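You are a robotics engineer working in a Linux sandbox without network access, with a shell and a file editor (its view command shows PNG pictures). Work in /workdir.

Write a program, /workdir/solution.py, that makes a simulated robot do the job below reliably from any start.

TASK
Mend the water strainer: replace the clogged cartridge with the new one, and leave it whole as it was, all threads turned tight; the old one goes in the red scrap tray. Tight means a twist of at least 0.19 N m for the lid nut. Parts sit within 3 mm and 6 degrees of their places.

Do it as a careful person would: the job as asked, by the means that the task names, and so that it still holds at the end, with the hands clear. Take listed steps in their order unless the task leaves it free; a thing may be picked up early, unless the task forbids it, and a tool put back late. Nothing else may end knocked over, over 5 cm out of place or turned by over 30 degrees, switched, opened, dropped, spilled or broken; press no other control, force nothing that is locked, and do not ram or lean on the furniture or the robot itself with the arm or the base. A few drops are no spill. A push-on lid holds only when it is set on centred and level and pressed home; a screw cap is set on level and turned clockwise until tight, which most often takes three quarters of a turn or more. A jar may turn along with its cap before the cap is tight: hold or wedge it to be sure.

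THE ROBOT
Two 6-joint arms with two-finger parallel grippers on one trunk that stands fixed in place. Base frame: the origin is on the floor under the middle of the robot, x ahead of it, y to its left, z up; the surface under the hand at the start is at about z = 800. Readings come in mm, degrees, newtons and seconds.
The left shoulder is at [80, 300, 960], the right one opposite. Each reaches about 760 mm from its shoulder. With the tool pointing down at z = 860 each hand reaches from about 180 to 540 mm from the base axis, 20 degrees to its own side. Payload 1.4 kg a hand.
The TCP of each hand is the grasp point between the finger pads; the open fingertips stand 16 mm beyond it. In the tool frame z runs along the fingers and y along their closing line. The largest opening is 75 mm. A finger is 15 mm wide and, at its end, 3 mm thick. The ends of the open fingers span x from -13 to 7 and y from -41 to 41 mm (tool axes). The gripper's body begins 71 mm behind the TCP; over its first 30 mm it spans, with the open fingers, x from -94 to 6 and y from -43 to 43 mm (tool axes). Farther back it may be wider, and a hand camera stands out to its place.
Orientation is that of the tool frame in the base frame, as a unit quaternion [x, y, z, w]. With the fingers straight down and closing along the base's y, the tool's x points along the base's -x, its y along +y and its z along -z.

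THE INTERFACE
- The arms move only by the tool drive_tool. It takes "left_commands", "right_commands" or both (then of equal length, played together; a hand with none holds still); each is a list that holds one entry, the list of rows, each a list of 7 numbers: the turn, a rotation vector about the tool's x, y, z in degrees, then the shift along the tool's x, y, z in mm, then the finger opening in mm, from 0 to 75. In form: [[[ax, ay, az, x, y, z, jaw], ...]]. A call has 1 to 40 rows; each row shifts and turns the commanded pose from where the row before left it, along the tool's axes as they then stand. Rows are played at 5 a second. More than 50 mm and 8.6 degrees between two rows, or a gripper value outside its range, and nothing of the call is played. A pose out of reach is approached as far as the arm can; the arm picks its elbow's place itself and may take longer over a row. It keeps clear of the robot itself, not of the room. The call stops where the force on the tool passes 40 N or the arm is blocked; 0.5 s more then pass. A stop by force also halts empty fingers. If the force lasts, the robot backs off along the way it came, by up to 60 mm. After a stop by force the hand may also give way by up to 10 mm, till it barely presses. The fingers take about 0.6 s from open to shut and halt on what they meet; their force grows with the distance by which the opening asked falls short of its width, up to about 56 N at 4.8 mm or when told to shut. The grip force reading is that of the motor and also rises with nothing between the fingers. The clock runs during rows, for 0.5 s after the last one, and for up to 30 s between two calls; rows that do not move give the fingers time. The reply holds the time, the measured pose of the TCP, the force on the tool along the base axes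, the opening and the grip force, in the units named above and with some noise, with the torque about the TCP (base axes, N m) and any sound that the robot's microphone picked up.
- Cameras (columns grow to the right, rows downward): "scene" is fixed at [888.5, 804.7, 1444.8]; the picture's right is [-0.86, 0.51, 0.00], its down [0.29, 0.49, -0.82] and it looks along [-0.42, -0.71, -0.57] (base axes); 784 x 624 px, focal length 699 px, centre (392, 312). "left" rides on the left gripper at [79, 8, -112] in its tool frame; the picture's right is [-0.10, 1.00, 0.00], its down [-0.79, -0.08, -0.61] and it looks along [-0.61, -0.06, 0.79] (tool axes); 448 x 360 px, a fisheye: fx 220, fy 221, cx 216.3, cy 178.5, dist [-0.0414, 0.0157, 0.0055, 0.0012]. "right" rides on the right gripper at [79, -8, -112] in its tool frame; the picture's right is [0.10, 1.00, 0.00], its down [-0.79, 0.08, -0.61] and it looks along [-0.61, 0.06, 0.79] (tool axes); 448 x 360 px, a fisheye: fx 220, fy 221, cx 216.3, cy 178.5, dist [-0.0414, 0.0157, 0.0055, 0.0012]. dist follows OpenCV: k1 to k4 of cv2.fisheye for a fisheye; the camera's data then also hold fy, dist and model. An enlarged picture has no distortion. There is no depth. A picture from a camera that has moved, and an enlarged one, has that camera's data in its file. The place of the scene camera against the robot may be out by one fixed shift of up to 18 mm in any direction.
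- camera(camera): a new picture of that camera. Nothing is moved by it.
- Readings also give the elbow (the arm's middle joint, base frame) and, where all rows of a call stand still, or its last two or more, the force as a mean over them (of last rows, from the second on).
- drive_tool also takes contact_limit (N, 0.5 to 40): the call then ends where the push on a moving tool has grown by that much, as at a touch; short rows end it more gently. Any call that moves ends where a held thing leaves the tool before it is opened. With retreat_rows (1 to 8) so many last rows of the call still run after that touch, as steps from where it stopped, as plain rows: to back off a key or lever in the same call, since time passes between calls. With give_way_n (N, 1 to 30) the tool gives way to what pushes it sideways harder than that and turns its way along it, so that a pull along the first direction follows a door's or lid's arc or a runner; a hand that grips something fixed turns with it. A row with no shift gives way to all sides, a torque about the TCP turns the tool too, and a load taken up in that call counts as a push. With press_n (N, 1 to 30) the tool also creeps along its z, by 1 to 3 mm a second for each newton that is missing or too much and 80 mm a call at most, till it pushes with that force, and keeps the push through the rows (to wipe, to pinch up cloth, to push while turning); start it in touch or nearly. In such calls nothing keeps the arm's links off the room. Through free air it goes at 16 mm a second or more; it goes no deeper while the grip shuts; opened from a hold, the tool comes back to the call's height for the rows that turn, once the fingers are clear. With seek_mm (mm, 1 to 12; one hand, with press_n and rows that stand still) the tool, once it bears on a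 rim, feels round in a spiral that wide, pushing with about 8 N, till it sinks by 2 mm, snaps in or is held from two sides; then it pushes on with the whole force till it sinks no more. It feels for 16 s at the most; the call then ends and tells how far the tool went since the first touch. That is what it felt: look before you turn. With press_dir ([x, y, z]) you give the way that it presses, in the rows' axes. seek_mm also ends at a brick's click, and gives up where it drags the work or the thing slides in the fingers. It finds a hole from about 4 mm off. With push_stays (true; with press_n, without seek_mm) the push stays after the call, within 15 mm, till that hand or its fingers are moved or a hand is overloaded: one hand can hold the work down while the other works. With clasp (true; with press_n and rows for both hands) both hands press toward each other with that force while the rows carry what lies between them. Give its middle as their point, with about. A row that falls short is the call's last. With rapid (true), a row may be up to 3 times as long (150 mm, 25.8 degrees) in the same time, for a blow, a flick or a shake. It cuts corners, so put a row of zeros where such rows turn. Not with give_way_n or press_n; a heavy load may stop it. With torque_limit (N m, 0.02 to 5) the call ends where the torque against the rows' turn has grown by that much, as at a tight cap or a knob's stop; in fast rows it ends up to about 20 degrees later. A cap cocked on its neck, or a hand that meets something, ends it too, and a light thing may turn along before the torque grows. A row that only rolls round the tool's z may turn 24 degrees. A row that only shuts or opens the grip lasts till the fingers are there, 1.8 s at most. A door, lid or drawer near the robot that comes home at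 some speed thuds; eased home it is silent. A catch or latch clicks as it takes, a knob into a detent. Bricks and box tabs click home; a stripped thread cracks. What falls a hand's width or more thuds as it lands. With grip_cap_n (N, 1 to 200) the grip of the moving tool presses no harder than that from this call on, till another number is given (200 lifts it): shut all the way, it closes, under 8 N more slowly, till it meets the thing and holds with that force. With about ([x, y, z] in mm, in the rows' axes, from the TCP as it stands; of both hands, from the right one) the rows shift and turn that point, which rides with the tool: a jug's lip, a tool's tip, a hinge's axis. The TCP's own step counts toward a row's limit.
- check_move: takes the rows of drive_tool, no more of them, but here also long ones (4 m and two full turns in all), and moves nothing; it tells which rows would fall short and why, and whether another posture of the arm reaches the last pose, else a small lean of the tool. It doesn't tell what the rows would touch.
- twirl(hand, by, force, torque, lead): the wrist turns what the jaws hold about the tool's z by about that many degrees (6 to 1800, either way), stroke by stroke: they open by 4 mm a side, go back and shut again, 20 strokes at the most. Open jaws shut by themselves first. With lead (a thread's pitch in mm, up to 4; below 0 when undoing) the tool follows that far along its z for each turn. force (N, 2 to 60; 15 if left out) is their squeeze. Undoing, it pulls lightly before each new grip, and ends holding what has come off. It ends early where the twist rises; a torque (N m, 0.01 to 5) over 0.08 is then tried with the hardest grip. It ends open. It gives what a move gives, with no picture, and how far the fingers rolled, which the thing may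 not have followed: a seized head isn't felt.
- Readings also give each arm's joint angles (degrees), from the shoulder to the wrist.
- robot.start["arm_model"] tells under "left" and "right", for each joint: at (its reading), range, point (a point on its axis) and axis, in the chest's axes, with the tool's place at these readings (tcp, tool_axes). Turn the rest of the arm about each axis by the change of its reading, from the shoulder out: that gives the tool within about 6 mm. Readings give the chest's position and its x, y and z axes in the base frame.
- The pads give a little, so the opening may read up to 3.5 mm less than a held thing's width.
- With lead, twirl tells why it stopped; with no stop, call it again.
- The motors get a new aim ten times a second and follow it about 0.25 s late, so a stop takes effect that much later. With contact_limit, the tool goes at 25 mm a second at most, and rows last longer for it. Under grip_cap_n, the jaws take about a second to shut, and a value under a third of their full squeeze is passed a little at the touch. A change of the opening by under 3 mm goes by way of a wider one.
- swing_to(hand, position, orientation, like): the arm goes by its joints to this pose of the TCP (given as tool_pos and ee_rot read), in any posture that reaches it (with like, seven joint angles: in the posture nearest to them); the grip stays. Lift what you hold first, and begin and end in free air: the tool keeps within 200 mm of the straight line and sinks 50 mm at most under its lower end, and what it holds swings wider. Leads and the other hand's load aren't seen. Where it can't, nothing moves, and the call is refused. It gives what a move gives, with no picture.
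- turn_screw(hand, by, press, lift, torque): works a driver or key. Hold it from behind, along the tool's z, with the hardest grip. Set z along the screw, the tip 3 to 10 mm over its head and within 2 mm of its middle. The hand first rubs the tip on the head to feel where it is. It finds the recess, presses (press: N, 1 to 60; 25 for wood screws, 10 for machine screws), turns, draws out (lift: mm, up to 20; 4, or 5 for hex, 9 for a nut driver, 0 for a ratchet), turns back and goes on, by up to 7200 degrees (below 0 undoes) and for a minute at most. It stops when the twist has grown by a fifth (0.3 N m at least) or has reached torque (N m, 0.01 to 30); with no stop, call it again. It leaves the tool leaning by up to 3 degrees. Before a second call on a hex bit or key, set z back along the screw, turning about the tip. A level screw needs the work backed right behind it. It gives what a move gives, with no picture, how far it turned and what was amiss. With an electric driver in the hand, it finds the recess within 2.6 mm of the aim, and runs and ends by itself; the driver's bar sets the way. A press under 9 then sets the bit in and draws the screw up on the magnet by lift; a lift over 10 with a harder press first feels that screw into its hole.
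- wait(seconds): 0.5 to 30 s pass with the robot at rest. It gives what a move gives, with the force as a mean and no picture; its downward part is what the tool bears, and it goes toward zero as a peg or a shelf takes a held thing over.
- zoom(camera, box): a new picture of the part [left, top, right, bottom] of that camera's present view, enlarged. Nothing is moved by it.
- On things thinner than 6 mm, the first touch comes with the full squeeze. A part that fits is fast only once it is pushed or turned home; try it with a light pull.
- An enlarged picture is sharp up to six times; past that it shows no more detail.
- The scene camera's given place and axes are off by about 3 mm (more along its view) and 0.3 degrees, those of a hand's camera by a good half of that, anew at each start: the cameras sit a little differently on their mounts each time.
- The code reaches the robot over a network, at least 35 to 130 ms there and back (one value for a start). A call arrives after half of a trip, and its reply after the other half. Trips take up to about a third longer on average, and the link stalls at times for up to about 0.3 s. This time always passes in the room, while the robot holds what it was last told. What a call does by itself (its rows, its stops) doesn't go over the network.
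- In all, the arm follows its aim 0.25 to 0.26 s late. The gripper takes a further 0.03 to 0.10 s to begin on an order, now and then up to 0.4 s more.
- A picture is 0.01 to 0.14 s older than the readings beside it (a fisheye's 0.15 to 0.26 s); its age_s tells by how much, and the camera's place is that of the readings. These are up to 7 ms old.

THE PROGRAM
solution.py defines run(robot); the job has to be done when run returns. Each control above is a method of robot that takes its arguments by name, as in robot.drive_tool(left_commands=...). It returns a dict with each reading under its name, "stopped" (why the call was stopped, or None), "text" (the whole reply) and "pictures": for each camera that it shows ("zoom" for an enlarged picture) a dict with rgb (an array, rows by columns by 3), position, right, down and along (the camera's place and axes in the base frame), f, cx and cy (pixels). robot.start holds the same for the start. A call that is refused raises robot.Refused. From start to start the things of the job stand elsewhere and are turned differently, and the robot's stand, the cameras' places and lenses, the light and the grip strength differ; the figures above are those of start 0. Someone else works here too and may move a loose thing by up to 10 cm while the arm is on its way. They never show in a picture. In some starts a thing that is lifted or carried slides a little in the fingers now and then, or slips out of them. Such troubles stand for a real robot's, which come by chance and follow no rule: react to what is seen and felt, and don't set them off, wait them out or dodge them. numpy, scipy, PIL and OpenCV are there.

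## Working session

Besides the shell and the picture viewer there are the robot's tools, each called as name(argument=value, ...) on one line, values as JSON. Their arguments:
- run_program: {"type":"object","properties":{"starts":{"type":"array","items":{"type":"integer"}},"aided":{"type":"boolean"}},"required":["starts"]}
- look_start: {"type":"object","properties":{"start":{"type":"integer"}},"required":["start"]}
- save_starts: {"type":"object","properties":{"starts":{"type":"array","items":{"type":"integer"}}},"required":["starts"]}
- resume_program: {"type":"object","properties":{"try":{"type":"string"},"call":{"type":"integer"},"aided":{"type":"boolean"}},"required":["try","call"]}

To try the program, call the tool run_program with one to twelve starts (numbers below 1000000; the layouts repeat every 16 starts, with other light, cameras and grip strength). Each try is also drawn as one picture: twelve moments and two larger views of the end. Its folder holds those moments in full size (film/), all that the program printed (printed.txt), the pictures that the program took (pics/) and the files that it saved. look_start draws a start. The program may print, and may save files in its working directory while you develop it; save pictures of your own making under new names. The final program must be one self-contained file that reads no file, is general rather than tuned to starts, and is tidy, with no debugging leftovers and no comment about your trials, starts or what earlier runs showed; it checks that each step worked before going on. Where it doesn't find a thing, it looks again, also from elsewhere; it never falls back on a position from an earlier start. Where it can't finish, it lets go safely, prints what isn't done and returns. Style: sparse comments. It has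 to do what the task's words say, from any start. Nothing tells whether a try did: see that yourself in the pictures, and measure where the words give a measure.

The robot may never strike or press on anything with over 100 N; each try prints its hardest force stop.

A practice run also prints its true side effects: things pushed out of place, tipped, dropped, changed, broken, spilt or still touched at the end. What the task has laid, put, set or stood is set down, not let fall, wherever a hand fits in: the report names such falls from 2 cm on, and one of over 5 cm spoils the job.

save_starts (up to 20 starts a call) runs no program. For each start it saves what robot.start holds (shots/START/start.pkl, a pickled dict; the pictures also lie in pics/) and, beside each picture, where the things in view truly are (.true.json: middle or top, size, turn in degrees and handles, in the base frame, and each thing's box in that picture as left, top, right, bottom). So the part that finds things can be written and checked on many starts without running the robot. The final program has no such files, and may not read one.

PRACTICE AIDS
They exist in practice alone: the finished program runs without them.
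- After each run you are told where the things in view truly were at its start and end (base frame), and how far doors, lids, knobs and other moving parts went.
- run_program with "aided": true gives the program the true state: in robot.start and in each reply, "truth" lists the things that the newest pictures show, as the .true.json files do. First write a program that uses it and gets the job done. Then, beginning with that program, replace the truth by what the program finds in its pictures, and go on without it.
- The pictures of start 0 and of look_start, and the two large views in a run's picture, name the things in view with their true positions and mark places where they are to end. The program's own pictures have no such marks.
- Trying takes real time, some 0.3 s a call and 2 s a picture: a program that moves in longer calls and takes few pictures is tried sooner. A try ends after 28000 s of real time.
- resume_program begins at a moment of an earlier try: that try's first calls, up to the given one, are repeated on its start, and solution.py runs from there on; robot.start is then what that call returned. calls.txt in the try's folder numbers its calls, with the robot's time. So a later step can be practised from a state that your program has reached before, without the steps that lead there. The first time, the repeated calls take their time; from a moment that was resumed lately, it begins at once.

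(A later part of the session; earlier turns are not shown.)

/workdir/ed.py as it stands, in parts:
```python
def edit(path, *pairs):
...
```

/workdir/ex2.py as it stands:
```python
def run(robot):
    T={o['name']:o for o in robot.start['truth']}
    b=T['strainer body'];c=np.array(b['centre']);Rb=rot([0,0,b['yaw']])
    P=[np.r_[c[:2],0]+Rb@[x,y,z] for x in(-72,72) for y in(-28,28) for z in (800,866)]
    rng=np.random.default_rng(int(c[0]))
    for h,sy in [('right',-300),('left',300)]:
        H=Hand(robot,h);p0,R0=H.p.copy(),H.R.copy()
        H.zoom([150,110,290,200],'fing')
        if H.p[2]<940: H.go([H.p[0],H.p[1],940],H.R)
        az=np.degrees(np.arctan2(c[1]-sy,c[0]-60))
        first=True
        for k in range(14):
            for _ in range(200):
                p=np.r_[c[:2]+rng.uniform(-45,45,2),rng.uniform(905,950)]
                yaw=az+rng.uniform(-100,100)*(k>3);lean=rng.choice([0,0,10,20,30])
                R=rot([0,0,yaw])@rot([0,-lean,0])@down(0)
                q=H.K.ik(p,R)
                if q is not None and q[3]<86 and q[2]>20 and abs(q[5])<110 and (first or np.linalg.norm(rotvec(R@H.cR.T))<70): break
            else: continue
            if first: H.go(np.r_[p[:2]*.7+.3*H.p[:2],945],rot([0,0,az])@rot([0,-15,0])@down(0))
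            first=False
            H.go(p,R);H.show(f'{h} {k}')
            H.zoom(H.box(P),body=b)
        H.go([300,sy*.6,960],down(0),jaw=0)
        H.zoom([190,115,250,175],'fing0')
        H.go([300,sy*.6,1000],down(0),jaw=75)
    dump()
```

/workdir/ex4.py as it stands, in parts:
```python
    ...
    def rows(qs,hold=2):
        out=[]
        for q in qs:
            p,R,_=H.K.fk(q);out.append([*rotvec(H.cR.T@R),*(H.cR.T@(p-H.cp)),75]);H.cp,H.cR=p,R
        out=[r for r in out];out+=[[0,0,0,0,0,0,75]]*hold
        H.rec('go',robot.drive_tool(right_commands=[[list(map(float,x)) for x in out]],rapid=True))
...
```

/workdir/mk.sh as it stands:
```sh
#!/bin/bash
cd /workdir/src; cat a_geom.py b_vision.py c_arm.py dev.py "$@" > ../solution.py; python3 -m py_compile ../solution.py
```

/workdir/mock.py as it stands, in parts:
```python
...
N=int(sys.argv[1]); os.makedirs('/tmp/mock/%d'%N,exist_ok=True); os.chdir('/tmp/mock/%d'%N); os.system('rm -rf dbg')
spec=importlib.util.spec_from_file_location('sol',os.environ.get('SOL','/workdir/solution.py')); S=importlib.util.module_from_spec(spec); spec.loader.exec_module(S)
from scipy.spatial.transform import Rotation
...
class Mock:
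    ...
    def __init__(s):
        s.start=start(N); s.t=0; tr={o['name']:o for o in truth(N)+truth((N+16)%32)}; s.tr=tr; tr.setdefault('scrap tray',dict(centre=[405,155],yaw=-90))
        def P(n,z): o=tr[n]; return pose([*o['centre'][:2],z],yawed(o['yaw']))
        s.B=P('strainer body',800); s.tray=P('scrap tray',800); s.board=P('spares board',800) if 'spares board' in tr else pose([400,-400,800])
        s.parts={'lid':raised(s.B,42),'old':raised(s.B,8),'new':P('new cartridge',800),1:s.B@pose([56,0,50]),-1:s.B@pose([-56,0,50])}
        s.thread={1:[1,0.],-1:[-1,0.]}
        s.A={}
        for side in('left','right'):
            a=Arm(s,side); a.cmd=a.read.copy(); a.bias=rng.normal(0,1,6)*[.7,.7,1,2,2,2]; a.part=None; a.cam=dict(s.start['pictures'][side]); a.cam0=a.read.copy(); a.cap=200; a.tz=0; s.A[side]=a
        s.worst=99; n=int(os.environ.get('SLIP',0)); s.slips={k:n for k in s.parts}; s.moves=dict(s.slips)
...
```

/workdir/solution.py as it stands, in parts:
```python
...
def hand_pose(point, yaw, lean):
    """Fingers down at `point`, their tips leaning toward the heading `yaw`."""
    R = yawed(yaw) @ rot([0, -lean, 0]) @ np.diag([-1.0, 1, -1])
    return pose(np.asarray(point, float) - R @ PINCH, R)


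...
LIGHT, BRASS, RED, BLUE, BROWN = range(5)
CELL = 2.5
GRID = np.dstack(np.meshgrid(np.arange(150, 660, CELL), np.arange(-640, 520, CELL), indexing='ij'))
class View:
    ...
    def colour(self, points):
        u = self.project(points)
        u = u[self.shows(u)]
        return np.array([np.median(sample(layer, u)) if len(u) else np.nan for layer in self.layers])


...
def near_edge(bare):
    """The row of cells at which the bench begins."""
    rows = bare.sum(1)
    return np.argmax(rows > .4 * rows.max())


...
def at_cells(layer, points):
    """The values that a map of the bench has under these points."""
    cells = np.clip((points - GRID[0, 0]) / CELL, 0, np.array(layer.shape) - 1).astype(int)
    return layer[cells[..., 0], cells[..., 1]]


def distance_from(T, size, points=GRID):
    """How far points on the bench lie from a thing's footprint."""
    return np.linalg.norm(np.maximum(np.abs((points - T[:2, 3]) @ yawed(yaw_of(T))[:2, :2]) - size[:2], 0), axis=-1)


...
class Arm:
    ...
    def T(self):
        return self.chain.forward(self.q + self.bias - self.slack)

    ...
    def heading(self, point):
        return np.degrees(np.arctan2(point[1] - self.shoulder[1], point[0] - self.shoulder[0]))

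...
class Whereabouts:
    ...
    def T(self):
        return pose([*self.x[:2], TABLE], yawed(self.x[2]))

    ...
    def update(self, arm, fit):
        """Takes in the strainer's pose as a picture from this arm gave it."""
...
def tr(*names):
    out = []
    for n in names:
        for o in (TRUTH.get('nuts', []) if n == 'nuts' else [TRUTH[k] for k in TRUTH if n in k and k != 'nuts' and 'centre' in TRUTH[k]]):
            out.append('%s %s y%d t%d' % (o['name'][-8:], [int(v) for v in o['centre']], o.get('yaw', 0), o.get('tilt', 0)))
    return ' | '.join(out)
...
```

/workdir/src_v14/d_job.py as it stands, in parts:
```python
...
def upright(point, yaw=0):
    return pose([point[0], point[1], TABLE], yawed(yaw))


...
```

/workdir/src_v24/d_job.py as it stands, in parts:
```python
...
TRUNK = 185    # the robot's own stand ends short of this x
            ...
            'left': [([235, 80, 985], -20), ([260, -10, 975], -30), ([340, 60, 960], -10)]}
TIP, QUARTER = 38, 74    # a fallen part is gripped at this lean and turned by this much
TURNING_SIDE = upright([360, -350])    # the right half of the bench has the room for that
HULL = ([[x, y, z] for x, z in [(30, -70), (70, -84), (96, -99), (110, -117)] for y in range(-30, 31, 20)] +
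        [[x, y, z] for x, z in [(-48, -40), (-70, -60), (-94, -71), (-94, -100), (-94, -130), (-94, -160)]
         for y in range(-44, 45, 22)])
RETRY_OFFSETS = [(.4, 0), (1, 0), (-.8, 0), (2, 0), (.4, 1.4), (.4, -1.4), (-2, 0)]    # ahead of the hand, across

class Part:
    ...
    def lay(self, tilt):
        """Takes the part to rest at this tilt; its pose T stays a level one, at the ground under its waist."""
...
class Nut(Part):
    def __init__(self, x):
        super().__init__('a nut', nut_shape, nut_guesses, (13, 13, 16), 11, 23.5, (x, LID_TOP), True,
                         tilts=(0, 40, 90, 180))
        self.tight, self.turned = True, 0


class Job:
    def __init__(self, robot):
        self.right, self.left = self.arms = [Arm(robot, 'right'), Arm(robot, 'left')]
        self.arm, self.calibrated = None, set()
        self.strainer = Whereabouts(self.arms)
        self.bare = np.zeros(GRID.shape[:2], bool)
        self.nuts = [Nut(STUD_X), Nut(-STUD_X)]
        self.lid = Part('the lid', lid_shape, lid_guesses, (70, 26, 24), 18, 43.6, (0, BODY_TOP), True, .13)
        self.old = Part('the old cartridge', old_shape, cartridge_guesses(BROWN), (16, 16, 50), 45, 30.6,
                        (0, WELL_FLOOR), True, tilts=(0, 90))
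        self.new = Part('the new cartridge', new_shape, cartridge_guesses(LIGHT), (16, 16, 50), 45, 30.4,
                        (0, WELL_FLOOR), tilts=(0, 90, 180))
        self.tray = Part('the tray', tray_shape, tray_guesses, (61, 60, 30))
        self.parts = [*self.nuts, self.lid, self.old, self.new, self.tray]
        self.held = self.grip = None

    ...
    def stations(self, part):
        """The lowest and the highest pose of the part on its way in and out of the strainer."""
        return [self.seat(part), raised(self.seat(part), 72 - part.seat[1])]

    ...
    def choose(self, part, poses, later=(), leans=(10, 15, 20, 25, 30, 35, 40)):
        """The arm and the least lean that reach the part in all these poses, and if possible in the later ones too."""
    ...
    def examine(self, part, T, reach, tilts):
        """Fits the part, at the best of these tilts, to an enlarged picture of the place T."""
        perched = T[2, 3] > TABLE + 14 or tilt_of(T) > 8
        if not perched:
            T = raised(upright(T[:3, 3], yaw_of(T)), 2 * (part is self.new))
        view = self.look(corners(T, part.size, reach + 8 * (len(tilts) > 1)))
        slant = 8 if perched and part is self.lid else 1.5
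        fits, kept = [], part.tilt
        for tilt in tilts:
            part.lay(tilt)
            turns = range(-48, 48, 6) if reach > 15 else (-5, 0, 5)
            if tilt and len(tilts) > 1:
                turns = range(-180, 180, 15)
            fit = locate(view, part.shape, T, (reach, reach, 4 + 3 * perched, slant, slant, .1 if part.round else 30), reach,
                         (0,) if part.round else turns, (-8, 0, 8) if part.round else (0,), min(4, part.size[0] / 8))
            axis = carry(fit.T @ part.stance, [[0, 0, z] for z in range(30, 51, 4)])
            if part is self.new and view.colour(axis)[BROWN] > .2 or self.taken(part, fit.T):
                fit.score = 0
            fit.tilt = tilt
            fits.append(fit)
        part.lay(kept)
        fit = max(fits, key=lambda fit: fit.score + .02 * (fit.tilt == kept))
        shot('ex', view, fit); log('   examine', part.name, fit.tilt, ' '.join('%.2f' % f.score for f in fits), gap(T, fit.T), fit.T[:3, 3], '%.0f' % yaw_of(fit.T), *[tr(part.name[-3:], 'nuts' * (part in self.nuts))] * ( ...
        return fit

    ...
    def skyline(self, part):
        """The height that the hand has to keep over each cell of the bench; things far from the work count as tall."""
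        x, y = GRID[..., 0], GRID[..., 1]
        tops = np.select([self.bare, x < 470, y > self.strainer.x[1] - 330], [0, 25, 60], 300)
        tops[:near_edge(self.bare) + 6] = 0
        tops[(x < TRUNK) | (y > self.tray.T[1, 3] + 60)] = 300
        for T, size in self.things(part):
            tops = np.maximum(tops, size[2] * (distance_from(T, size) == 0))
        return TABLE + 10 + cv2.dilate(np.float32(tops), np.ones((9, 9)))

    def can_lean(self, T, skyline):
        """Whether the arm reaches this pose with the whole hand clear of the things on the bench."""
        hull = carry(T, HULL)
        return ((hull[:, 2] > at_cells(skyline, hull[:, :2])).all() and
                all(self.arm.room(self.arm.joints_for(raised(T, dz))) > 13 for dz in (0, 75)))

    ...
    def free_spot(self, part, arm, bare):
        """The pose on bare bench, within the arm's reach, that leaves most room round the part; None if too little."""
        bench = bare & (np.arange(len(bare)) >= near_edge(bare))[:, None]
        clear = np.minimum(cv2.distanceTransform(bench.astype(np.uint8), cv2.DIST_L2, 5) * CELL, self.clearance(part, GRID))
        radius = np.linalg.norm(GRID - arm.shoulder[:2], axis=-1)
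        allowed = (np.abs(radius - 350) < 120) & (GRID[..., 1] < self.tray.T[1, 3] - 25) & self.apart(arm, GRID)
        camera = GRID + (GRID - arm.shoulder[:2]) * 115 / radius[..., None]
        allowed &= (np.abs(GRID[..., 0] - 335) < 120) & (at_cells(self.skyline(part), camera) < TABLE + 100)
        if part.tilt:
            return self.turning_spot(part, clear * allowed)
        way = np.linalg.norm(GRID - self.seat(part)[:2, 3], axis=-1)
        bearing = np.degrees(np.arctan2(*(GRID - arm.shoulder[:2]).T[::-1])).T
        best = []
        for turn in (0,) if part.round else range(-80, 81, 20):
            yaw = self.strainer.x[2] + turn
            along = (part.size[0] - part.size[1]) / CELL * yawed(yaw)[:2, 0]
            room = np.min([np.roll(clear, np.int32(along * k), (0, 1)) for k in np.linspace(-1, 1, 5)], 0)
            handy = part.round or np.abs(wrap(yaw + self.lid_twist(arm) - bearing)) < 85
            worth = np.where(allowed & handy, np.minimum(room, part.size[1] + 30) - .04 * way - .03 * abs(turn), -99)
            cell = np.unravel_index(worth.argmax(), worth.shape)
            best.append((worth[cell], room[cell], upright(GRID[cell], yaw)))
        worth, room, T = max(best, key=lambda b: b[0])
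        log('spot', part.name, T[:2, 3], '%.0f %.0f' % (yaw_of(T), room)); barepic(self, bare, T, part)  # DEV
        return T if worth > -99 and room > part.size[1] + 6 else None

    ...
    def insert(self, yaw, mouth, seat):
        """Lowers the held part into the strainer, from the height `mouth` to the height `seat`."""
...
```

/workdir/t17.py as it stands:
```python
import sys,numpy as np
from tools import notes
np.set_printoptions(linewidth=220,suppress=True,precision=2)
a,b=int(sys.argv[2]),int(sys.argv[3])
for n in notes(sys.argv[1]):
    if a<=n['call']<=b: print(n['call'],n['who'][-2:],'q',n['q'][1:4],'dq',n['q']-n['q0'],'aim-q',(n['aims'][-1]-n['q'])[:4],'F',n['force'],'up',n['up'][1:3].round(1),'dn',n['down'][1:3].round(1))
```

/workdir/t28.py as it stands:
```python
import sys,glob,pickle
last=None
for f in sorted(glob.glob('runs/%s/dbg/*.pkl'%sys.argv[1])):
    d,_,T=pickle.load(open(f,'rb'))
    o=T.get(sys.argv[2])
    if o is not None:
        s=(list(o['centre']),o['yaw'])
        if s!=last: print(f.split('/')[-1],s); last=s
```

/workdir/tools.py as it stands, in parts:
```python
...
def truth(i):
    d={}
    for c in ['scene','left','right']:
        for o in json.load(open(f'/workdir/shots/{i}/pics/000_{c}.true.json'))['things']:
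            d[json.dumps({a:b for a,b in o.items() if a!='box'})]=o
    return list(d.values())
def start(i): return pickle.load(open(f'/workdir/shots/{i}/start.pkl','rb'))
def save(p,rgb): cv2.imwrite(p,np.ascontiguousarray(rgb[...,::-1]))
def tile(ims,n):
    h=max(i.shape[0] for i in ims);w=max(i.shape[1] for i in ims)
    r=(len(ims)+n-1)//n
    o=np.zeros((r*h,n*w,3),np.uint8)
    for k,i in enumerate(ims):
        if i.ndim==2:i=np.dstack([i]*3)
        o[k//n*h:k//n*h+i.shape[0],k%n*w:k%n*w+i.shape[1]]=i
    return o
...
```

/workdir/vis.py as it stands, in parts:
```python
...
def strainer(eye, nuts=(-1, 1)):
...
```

View /workdir/v/a.png

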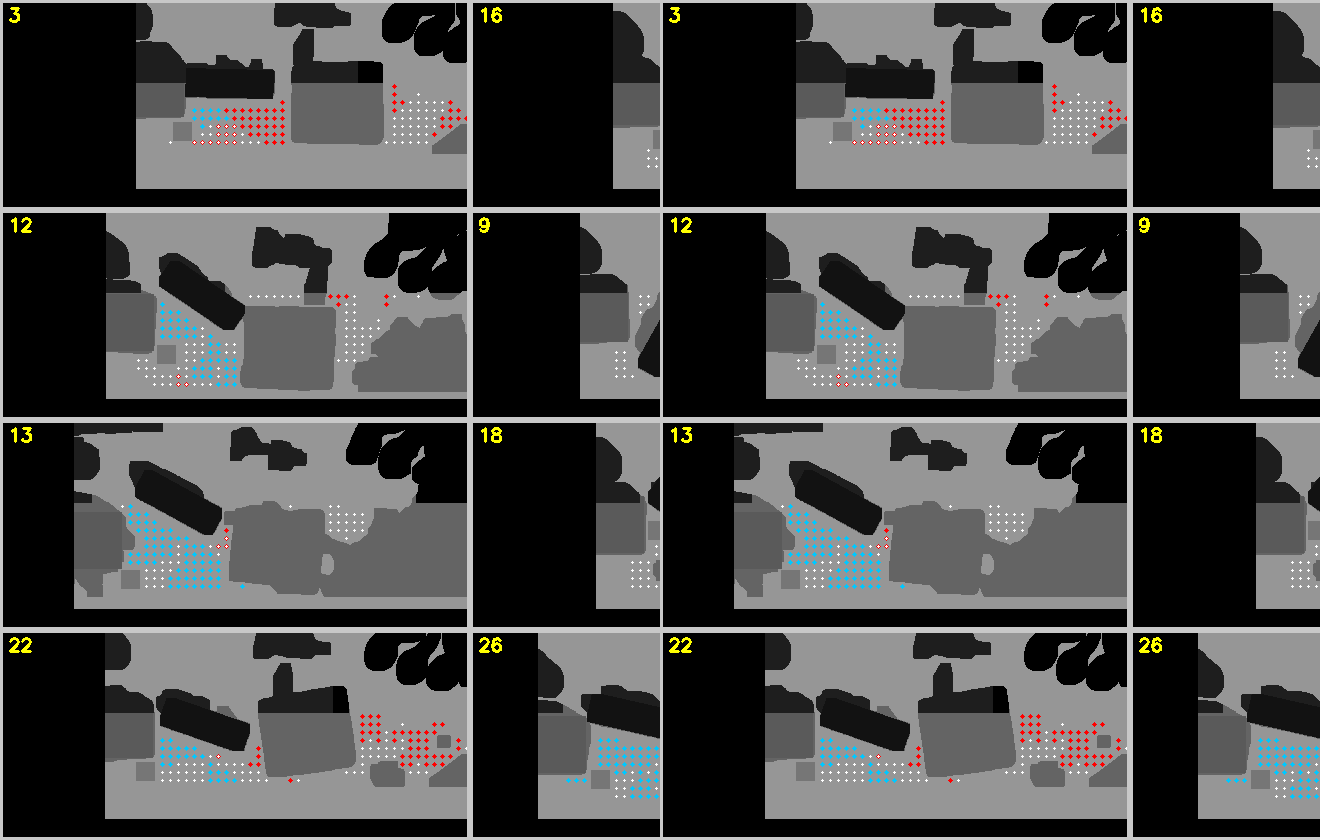

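```bash
cd /workdir && python3 - <<'E'
import re,glob,numpy as np,collections,cv2
from tools import *
C=collections.Counter(); rows=[]
for d in sorted(glob.glob('runs/025_*')):
    for l in open(d+'/out.txt'):
        m=re.match(r'\[(\d+)\|\d+\]\s+examine a nut (\d+) (\S+) (\S+) (\S+) (\S+) \[[^\]]*\] \[([^\]]*)\] \S+ (.*)',l)
        if not m: continue
        p=np.array(m[7].split(),float); sc=[float(m[k]) for k in range(3,7)]
        N=[(np.array(a.split(','),float),int(t)) for a,t in re.findall(r'lid nut \[([^\]]*)\] y\S+ t(\d+)',m[8])]
        c,t=min(N,key=lambda n:np.hypot(*(n[0][:2]-p[:2])))
        if np.hypot(*(c[:2]-p[:2]))<28: rows.append((t,d[-2:],int(m[1]),int(m[2]),sc))
for t in sorted(set(r[0] for r in rows)):
    R=[r for r in rows if r[0]==t]; print('truth',t,len(R),collections.Counter(r[3] for r in R))
    for r in [r for r in R if max(r[4])>.45][:12]: print('   ',r[1:])
f=glob.glob('runs/025_start52/dbg/*_64_ex.jpg')+glob.glob('runs/025_start52/dbg/*_66_ex.jpg')+glob.glob('runs/025_start53/dbg/*_378_ex.jpg')+glob.glob('runs/025_start53/dbg/*_382_ex.jpg')
save('v/a.png',tile([cv2.resize(cv2.imread(x)[...,::-1],(330,330)) for x in f],4))
E
```

```text
truth 0 21 Counter({0: 20, 40: 1})
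    ('53', 140, 0, [0.57, 0.24, 0.17, 0.19])
    ('53', 148, 0, [0.51, 0.37, 0.38, 0.48])
    ('53', 150, 0, [0.63, 0.45, 0.36, 0.52])
    ('53', 288, 0, [0.57, 0.37, 0.31, 0.51])
    ('53', 292, 0, [0.65, 0.38, 0.37, 0.44])
    ('53', 294, 0, [0.63, 0.39, 0.38, 0.45])
    ('58', 274, 0, [0.72, 0.55, 0.33, 0.43])
    ('58', 276, 0, [0.65, 0.4, 0.4, 0.44])
    ('58', 318, 0, [0.58, 0.37, 0.47, 0.49])
    ('58', 321, 0, [0.6, 0.37, 0.47, 0.5])
    ('58', 323, 0, [0.6, 0.47, 0.49, 0.5])
    ('60', 271, 0, [0.69, 0.39, 0.3, 0.57])
truth 19 2 Counter({90: 1, 40: 1})
    ('60', 324, 40, [0.56, 0.66, 0.39, 0.45])
truth 74 35 Counter({40: 27, 0: 3, 180: 3, 90: 2})
    ('61', 802, 40, [0.27, 0.46, 0.33, 0.35])
    ('61', 820, 40, [0.33, 0.55, 0.32, 0.42])
    ('61', 876, 40, [0.3, 0.46, 0.34, 0.37])
    ('61', 894, 40, [0.32, 0.57, 0.42, 0.39])
    ('61', 951, 40, [0.31, 0.49, 0.31, 0.38])
    ('61', 969, 40, [0.32, 0.53, 0.41, 0.4])
    ('61', 1025, 40, [0.26, 0.46, 0.31, 0.37])
    ('61', 1043, 40, [0.3, 0.49, 0.43, 0.39])
truth 90 64 Counter({90: 28, 40: 26, 0: 7, 180: 3})
    ('53', 199, 90, [0.39, 0.4, 0.52, 0.39])
    ('53', 205, 90, [0.42, 0.49, 0.66, 0.43])
    ('53', 208, 90, [0.47, 0.6, 0.74, 0.47])
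    ('53', 210, 90, [0.45, 0.58, 0.74, 0.46])
    ('53', 228, 90, [0.38, 0.5, 0.71, 0.41])
    ('53', 230, 90, [0.31, 0.4, 0.66, 0.3])
    ('53', 232, 90, [0.39, 0.58, 0.73, 0.46])
    ('53', 248, 90, [0.31, 0.41, 0.64, 0.3])
    ('53', 250, 90, [0.41, 0.6, 0.74, 0.38])
    ('53', 252, 90, [0.36, 0.37, 0.66, 0.43])
    ('60', 248, 90, [0.42, 0.36, 0.75, 0.45])
    ('60', 251, 90, [0.44, 0.51, 0.71, 0.3])
truth 180 16 Counter({180: 15, 0: 1})
    ('53', 117, 180, [0.66, 0.43, 0.39, 0.69])
    ('53', 118, 180, [0.65, 0.42, 0.42, 0.7])
    ('60', 220, 180, [0.7, 0.63, 0.41, 0.75])
    ('60', 222, 180, [0.55, 0.58, 0.44, 0.65])
    ('60', 224, 180, [0.53, 0.34, 0.42, 0.67])
    ('61', 604, 0, [0.58, 0.39, 0.24, 0.55])
    ('61', 606, 180, [0.53, 0.32, 0.33, 0.59])
    ('61', 608, 180, [0.58, 0.32, 0.35, 0.71])
    ('61', 610, 180, [0.63, 0.32, 0.27, 0.79])
    ('61', 640, 180, [0.58, 0.33, 0.36, 0.72])
    ('61', 642, 180, [0.64, 0.29, 0.34, 0.78])
    ('61', 680, 180, [0.61, 0.37, 0.41, 0.73])
```

View /workdir/v/a.png

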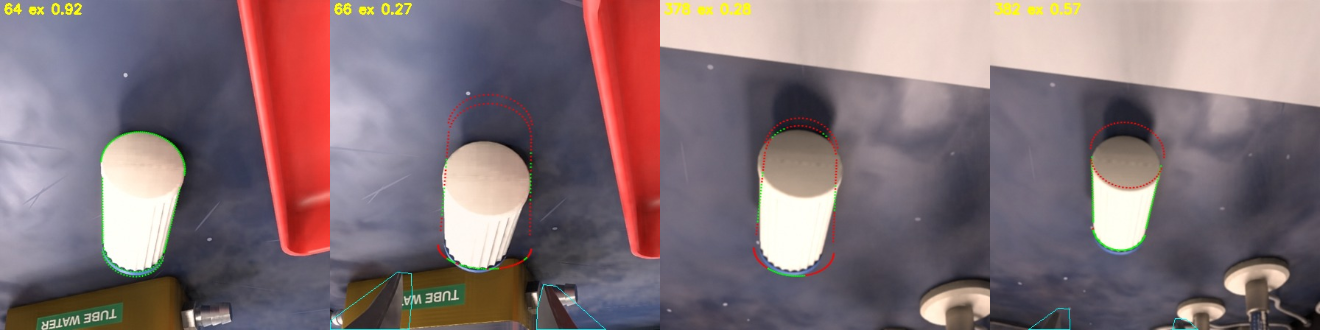

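```bash
cd /workdir && python3 - <<'E'
from ed import edit
edit('d_job.py',
"TIP, QUARTER = 38, 74 ","TIP, QUARTER = 46, 72 ",
("HULL = (","RETRY_OFFSETS"),"""HULL = ([[x, y, z] for x, z in [(30, -70), (70, -84), (96, -99), (110, -117)] for y in range(-30, 31, 20)] +
        [[x, y, z] for x, z in [(-48, -40), (-70, -60), (-94, -71), (-94, -110), (-94, -170), (-94, -290), (6, -290)]
         for y in range(-44, 45, 22)])
""",
"tilts=(0, 40, 90, 180))","tilts=(0, 90, 180))",
"range(30, 51, 4)])","range(10, 51, 4)])",
"view.colour(axis)[BROWN] > .2 or","view.colour(axis)[BROWN] > .33 or",
"""        tops = np.select([self.bare, x < 470, y > self.strainer.x[1] - 330], [0, 25, 60], 300)
        tops[:near_edge(self.bare) + 6] = 0
        tops[(x < TRUNK) | (y > self.tray.T[1, 3] + 60)] = 300
""","""        tops = np.select([self.bare, x < 470], [0, 22], 60)
        tops[:near_edge(self.bare) + 6] = 0
        tops[x < TRUNK] = 130
        tops[(y > self.tray.T[1, 3] + 60) | (x > 450) & (y < self.strainer.x[1] - 330)] = 400
""",
"""        camera = GRID + (GRID - arm.shoulder[:2]) * 115 / radius[..., None]
""","""        beyond = GRID + (GRID - arm.shoulder[:2]) * 100 / radius[..., None]
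""","at_cells(self.skyline(part), camera)","at_cells(self.skyline(part), beyond)")
E
./mk.sh d_job.py e_x6.py
cat > t33.py <<'E'
import sys,glob,os,importlib.util,re,time
os.makedirs('/tmp/w',exist_ok=True); os.chdir('/tmp/w'); sys.path.insert(0,'/workdir')
from tools import start,truth,tile,save
spec=importlib.util.spec_from_file_location('sol','/workdir/solution.py'); S=importlib.util.module_from_spec(spec); spec.loader.exec_module(S)
globals().update({k:v for k,v in S.__dict__.items() if not k.startswith('__') and k not in('start','truth')})
S.barepic=lambda *a:None
class R: pass
ims=[]
for s in range(16):
    r=R(); r.start=start(s); job=Job(r); tr={o['name']:o for o in truth(s)+truth(s+16)}; tr.setdefault('scrap tray',dict(centre=[405,155],yaw=-90))
    P=lambda n: upright(tr[n]['centre'],tr[n]['yaw'])
    job.tray.T=P('scrap tray'); job.new.T=P('new cartridge'); job.strainer.x=np.r_[tr['strainer body']['centre'][:2],tr['strainer body']['yaw']]
    edge=275 if s in (1,3,6,7,11,15) else 225
    job.bare=(GRID[...,0]>edge)&(distance_from(P('spares board'),(103,90))>0)&(distance_from(job.strainer.T,(100,34))>0)&(distance_from(job.tray.T,(64,64))>0)&(GRID[...,0]<520)
    for p in (job.lid,*job.nuts):
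        arm=job.choose(p,job.stations(p))[0]; p.T=job.free_spot(p,arm,job.bare)
    nut=len(sys.argv)>1; part=job.nuts[1] if nut else job.new
    room=job.skyline(part); out=np.dstack([np.uint8(np.clip(170-2*(room-810),0,255))]*3); res=[]
    for arm,col,dx in ((job.right,(255,0,0),1),(job.left,(0,120,255),-1)):
        job.arm=arm; part.lay(108 if nut else 18); ok=[]
        def ts(part,clear):
            allowed=clear>part.size[1]+12
            for p in GRID[::6,::6][allowed[::6,::6]]:
                h=arm.heading(p)
                put=[t for t in range(-110,111,10) if job.can_lean(hand_pose([*p,800+part.pinch],h+t,TIP-QUARTER),room)]
                get=[t for t in range(-80,81,20) if job.can_lean(hand_pose([*p,800+(12 if nut else 16)],h+t,TIP),room)]
                c=((p-GRID[0,0])/CELL).astype(int); ok.append((len(put),len(get),min(map(abs,put),default=999)))
                if put: out[c[0]-2:c[0]+1,c[1]+dx-1:c[1]+dx+2]=col
                if get: out[c[0]+1:c[0]+3,c[1]+dx-1:c[1]+dx+2]=(255,255,0) if dx>0 else (0,255,120)
        job.turning_spot=ts; job.free_spot(part,arm,job.bare); res.append((len(ok),sum(o[0]>0 for o in ok),sum(o[1]>0 for o in ok),min([o[2] for o in ok],default=0)))
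    print(s,res); out=out[::-1,::-1][40:,40:].copy(); cv2.putText(out,str(s),(5,18),0,.6,(255,255,0),2); ims.append(np.pad(out,((3,3),(3,3),(0,0)),constant_values=200))
save('/workdir/v/a.png',tile(ims,3))
E
time python3 t33.py nut
```

```text
0 [(120, 73, 48, 50), (31, 8, 2, 70)]
1 [(97, 73, 90, 50), (30, 19, 16, 70)]
2 [(131, 101, 96, 50), (19, 3, 0, 60)]
3 [(59, 39, 51, 60), (8, 7, 2, 70)]
4 [(137, 99, 86, 50), (31, 1, 7, 100)]
5 [(182, 155, 175, 50), (39, 26, 13, 50)]
6 [(63, 48, 63, 60), (3, 3, 0, 60)]
7 [(80, 61, 79, 50), (12, 11, 0, 60)]
8 [(140, 118, 84, 50), (16, 3, 3, 90)]
9 [(133, 105, 85, 50), (28, 3, 5, 50)]
10 [(228, 206, 226, 50), (88, 85, 66, 50)]
11 [(74, 56, 63, 60), (0, 0, 0, 0)]
12 [(174, 146, 110, 50), (56, 51, 11, 50)]
13 [(178, 150, 127, 50), (59, 58, 17, 50)]
14 [(166, 129, 100, 50), (22, 1, 0, 50)]
15 [(87, 72, 87, 50), (8, 2, 5, 100)]
real	0m52.316s
user	0m52.008s
sys	0m0.127s
```

View /workdir/v/a.png

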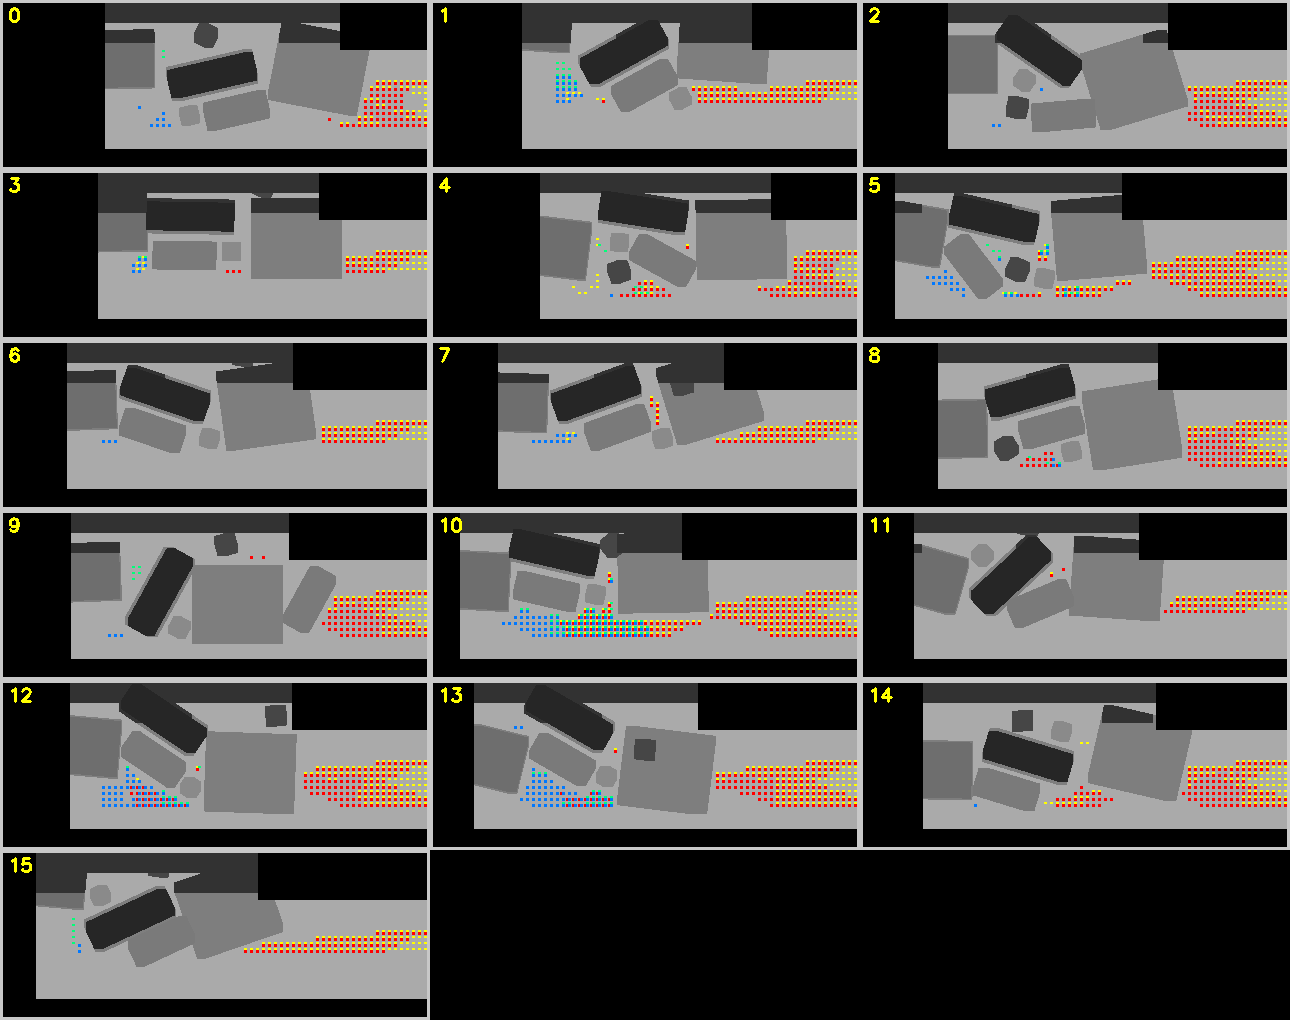

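```bash
cd /workdir && sed -n '/^\[606|846\] pick/,/TROUBLE/p' runs/025_start61/out.txt | grep -vE '^(left|right|chest)|nudge' | cut -c1-130 | head -24; python3 t17.py 025_start61 609 630 | cut -c1-175 | head -20; python3 t28.py 025_start61 'spares board' | head
```

```text
[606|846] pick a nut 180 38 0
[608|849]    examine a nut 180 0.58 0.32 0.35 0.71 [ 3.2 -0.7 -0.7 -0.1 -0.2  0. ] [ 364.  -304.   799.3] -160 lid nut [374, -291,
[610|852]    examine a nut 180 0.63 0.32 0.27 0.79 [ 2.8  0.3 -1.8 -0.3 -0.1 -0. ] [ 366.7 -303.7  798.2] -160 lid nut [374, -291,
[612|854]    examine a nut 180 0.71 [-6.1  0.9 -4.4 -0.1  0.1 -0. ] [ 360.7 -302.9  795.6] -160
[612|854]    settle [ -0.2  -0.7 -13.9]
[617|864]    examine a nut 180 0.69 [-1.5 -0.2 -5.1 -0.1  0.3  0. ] [ 359.2 -303.1  794.9] -160
[617|864]    settle [ -2.1  -1.2 -12.6]
[623|876]    examine a nut 180 0.71 [ 2.  -0.  -0.7 -0.1 -0.2 -0. ] [ 361.1 -303.1  799.3] -160
[623|876]    settle [ -3.   -1.  -11.9]
[626|879]    examine a nut 180 0.71 [-0.9 -0.4 -4.3 -0.1  0.2 -0. ] [ 360.3 -303.5  795.7] -160
[626|879]    settle [  0.   -0.7 -13.8]
[630|889] STOP stopped in row 11 (right hand): the force on the tool passed its limit at 40 N (the readings are from after the sto
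stops so far: 1, the hardest at 40 N
stopped in row 11 (right hand): the force on the tool passed its limit at 40 N (the readings are from after the stop); the command
[630|889] TROUBLE Trouble('a move was stopped') play:675 < drive:689 < dip:725 < settle_on:1283 < pick:1356 < fetch:1370 < f:1849
609 ['move', 'drive'] q [ -6.62 151.92  -6.8 ] dq [  0.03   9.96   7.57 -16.92  -0.11  -0.3 ] aim-q [-0.07  0.92  0.44 -0.75] F [0.34 0.3  2.07] up [1.2 0.6] dn [-0.8 -1.1]
611 ['move', 'drive'] q [ -3.4  153.08 -10.57] dq [-0.37  3.22  1.16 -3.77 -0.9  -0.04] aim-q [ 0.37  4.43  1.57 -6.16] F [-17.36  -3.25  29.58] up [1.1 0.6] dn [-0.8 -1.1]
613 ['dip', 'drive'] q [ -3.25 152.76 -10.05] dq [-0.12  0.15 -0.32  0.52 -0.26  0.1 ] aim-q [ 0.1   4.07  0.19 -0.63] F [-16.39  -3.07  23.64] up [1.3 0.8] dn [-0.8 -1.1]
614 ['dip', 'drive'] q [ -3.09 152.68 -10.02] dq [-0.26  0.17 -0.08  0.02 -0.49 -0.08] aim-q [ 0.24  4.6   0.27 -0.13] F [-16.41  -3.33  26.19] up [1.3 0.8] dn [-0.8 -1.1]
615 ['dip', 'drive'] q [ -2.73 152.29  -9.62] dq [-0.34  0.35 -0.39  0.4  -0.61  0.  ] aim-q [ 0.32  4.94  0.66 -0.5 ] F [-17.89  -4.02  28.14] up [1.3 0.8] dn [-0.8 -1.1]
616 ['dip', 'drive'] q [ -2.25 151.82  -9.16] dq [-0.57  0.48 -0.47  0.47 -0.94  0.  ] aim-q [ 0.55  5.33  1.13 -0.57] F [-18.69  -4.56  30.27] up [1.3 0.8] dn [-0.8 -1.1]
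618 ['dip', 'drive'] q [ -2.37 151.76  -9.08] dq [-0.3  -0.11 -0.06  0.08 -0.51 -0.11] aim-q [ 0.28  4.07  1.19 -0.18] F [-12.28  -3.29  22.98] up [1.3 0.8] dn [-0.8 -1.1]
619 ['dip', 'drive'] q [ -2.12 151.69  -9.13] dq [-0.46  0.24 -0.07 -0.05 -0.8  -0.06] aim-q [ 0.45  4.49  1.26 -0.05] F [-12.98  -3.81  25.15] up [1.3 0.8] dn [-0.8 -1.1]
620 ['dip', 'drive'] q [ -1.98 151.83  -9.51] dq [-0.37  0.14  0.14 -0.38 -0.59  0.09] aim-q [0.35 5.06 1.12 0.27] F [-14.2   -4.01  26.59] up [1.3 0.8] dn [-0.8 -1.1]
621 ['dip', 'drive'] q [ -1.56 151.69  -9.64] dq [-0.6   0.42 -0.14 -0.13 -1.1  -0.09] aim-q [0.58 5.33 1.26 0.03] F [-16.11  -4.95  29.29] up [1.3 0.8] dn [-0.8 -1.1]
622 ['settle_on', 'nudge'] q [ -2.65 151.49  -9.08] dq [-0.1  -1.08 -0.2   0.56 -0.18  0.01] aim-q [0.09 1.33 1.46 0.16] F [-5.1 -1.6 13. ] up [1.3 0.8] dn [-0.8 -1.1]
624 ['move', 'drive'] q [ -5.49 153.35 -10.09] dq [ 3.97 -2.84  1.86 -1.01  6.6   0.57] aim-q [ 0.25 -0.62  1.06 -1.3 ] F [ 3.6 -1.7 -0.2] up [1.3 0.8] dn [-0.8 -1.1]
625 ['move', 'drive'] q [ -4.21 154.91 -13.19] dq [-0.92  1.28  1.55 -3.1  -0.98 -0.04] aim-q [-0.03  4.22  1.2  -3.74] F [-16.52  -2.89  28.8 ] up [1.3 0.8] dn [-0.8 -1.1]
627 ['dip', 'drive'] q [ -4.09 154.8  -13.1 ] dq [-0.16  0.11 -0.1   0.09 -0.43  0.  ] aim-q [ 0.15  4.33  0.03 -0.26] F [-16.7   -2.86  24.61] up [1.6 0.9] dn [-0.8 -1.1]
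628 ['dip', 'drive'] q [ -3.86 154.56 -12.84] dq [-0.34  0.24 -0.25  0.26 -0.62  0.01] aim-q [ 0.33  4.72  0.28 -0.43] F [-17.77  -3.47  26.27] up [1.6 0.9] dn [-0.8 -1.1]
629 ['dip', 'drive'] q [ -3.41 154.03 -12.29] dq [-0.37  0.45 -0.53  0.55 -0.64 -0.01] aim-q [ 0.35  5.08  0.8  -0.72] F [-19.96  -4.27  29.8 ] up [1.6 0.9] dn [-0.8 -1.1]
001_4_over.pkl ([340.0, -165.0, 810.0], -97.0)
380_617_ex.pkl ([341.0, -164.0, 810.0], -97.0)
381_623_ex.pkl ([342.0, -164.0, 810.0], -96.0)
383_634_over.pkl ([343.0, -164.0, 810.0], -96.0)
390_650_ex.pkl ([344.0, -163.0, 810.0], -96.0)
391_656_ex.pkl ([345.0, -163.0, 810.0], -95.0)
393_665_ex.pkl ([346.0, -163.0, 810.0], -95.0)
394_671_ex.pkl ([347.0, -163.0, 810.0], -95.0)
400_689_ex.pkl ([348.0, -162.0, 810.0], -94.0)
401_695_ex.pkl ([349.0, -162.0, 810.0], -94.0)
```

```bash
cd /workdir; ls; wc -l src/*.py; cat mk.sh; diff -r src src_v24 | grep -v pyc | head -300
```

```text
__pycache__
cal.pkl
calib.py
ed.py
ex2.py
ex3.py
ex4.py
exlib.py
hy.pkl
kin.py
lib.py
mk.sh
mock.py
pics
runs
sheet.py
shots
solution.py
src
src_v14
src_v16
src_v17
src_v22
src_v24
src_x3
start0
t1.py
t10.py
t11.py
t12.py
t13.py
t14.py
t15.py
t17.py
t2.py
t28.py
t3.py
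t33.py
t4.py
t5.py
t6.py
t7.py
t8.py
t9.py
tools.py
twist.py
v
vis.py
  122 src/a_geom.py
  430 src/b_vision.py
  273 src/c_arm.py
  931 src/d_job.py
   54 src/dev.py
    1 src/e_all.py
   14 src/e_survey.py
   23 src/e_x4.py
   52 src/e_x6.py
   37 src/x1.py
   48 src/x2.py
   81 src/x3.py
 2066 total
#!/bin/bash
cd /workdir/src; cat a_geom.py b_vision.py c_arm.py dev.py "$@" > ../solution.py; python3 -m py_compile ../solution.py
diff -r src/d_job.py src_v24/d_job.py
16c16
< TIP, QUARTER = 46, 72    # a fallen part is gripped at this lean and turned by this much
---
> TIP, QUARTER = 38, 74    # a fallen part is gripped at this lean and turned by this much
19c19
<         [[x, y, z] for x, z in [(-48, -40), (-70, -60), (-94, -71), (-94, -110), (-94, -170), (-94, -290), (6, -290)]
---
>         [[x, y, z] for x, z in [(-48, -40), (-70, -60), (-94, -71), (-94, -100), (-94, -130), (-94, -160)]
49c49
<                          tilts=(0, 90, 180))
---
>                          tilts=(0, 40, 90, 180))
269,270c269,270
<             axis = carry(fit.T @ part.stance, [[0, 0, z] for z in range(10, 51, 4)])
<             if part is self.new and view.colour(axis)[BROWN] > .33 or self.taken(part, fit.T):
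---
>             axis = carry(fit.T @ part.stance, [[0, 0, z] for z in range(30, 51, 4)])
>             if part is self.new and view.colour(axis)[BROWN] > .2 or self.taken(part, fit.T):
425c425
<         tops = np.select([self.bare, x < 470], [0, 22], 60)
---
>         tops = np.select([self.bare, x < 470, y > self.strainer.x[1] - 330], [0, 25, 60], 300)
427,428c427
<         tops[x < TRUNK] = 130
<         tops[(y > self.tray.T[1, 3] + 60) | (x > 450) & (y < self.strainer.x[1] - 330)] = 400
---
>         tops[(x < TRUNK) | (y > self.tray.T[1, 3] + 60)] = 300
550,551c549,550
<         beyond = GRID + (GRID - arm.shoulder[:2]) * 100 / radius[..., None]
<         allowed &= (np.abs(GRID[..., 0] - 335) < 120) & (at_cells(self.skyline(part), beyond) < TABLE + 100)
---
>         camera = GRID + (GRID - arm.shoulder[:2]) * 115 / radius[..., None]
>         allowed &= (np.abs(GRID[..., 0] - 335) < 120) & (at_cells(self.skyline(part), camera) < TABLE + 100)
Only in src: e_survey.py
Only in src: e_x4.py
Only in src: x1.py
Only in src: x2.py
Only in src: x3.py
```

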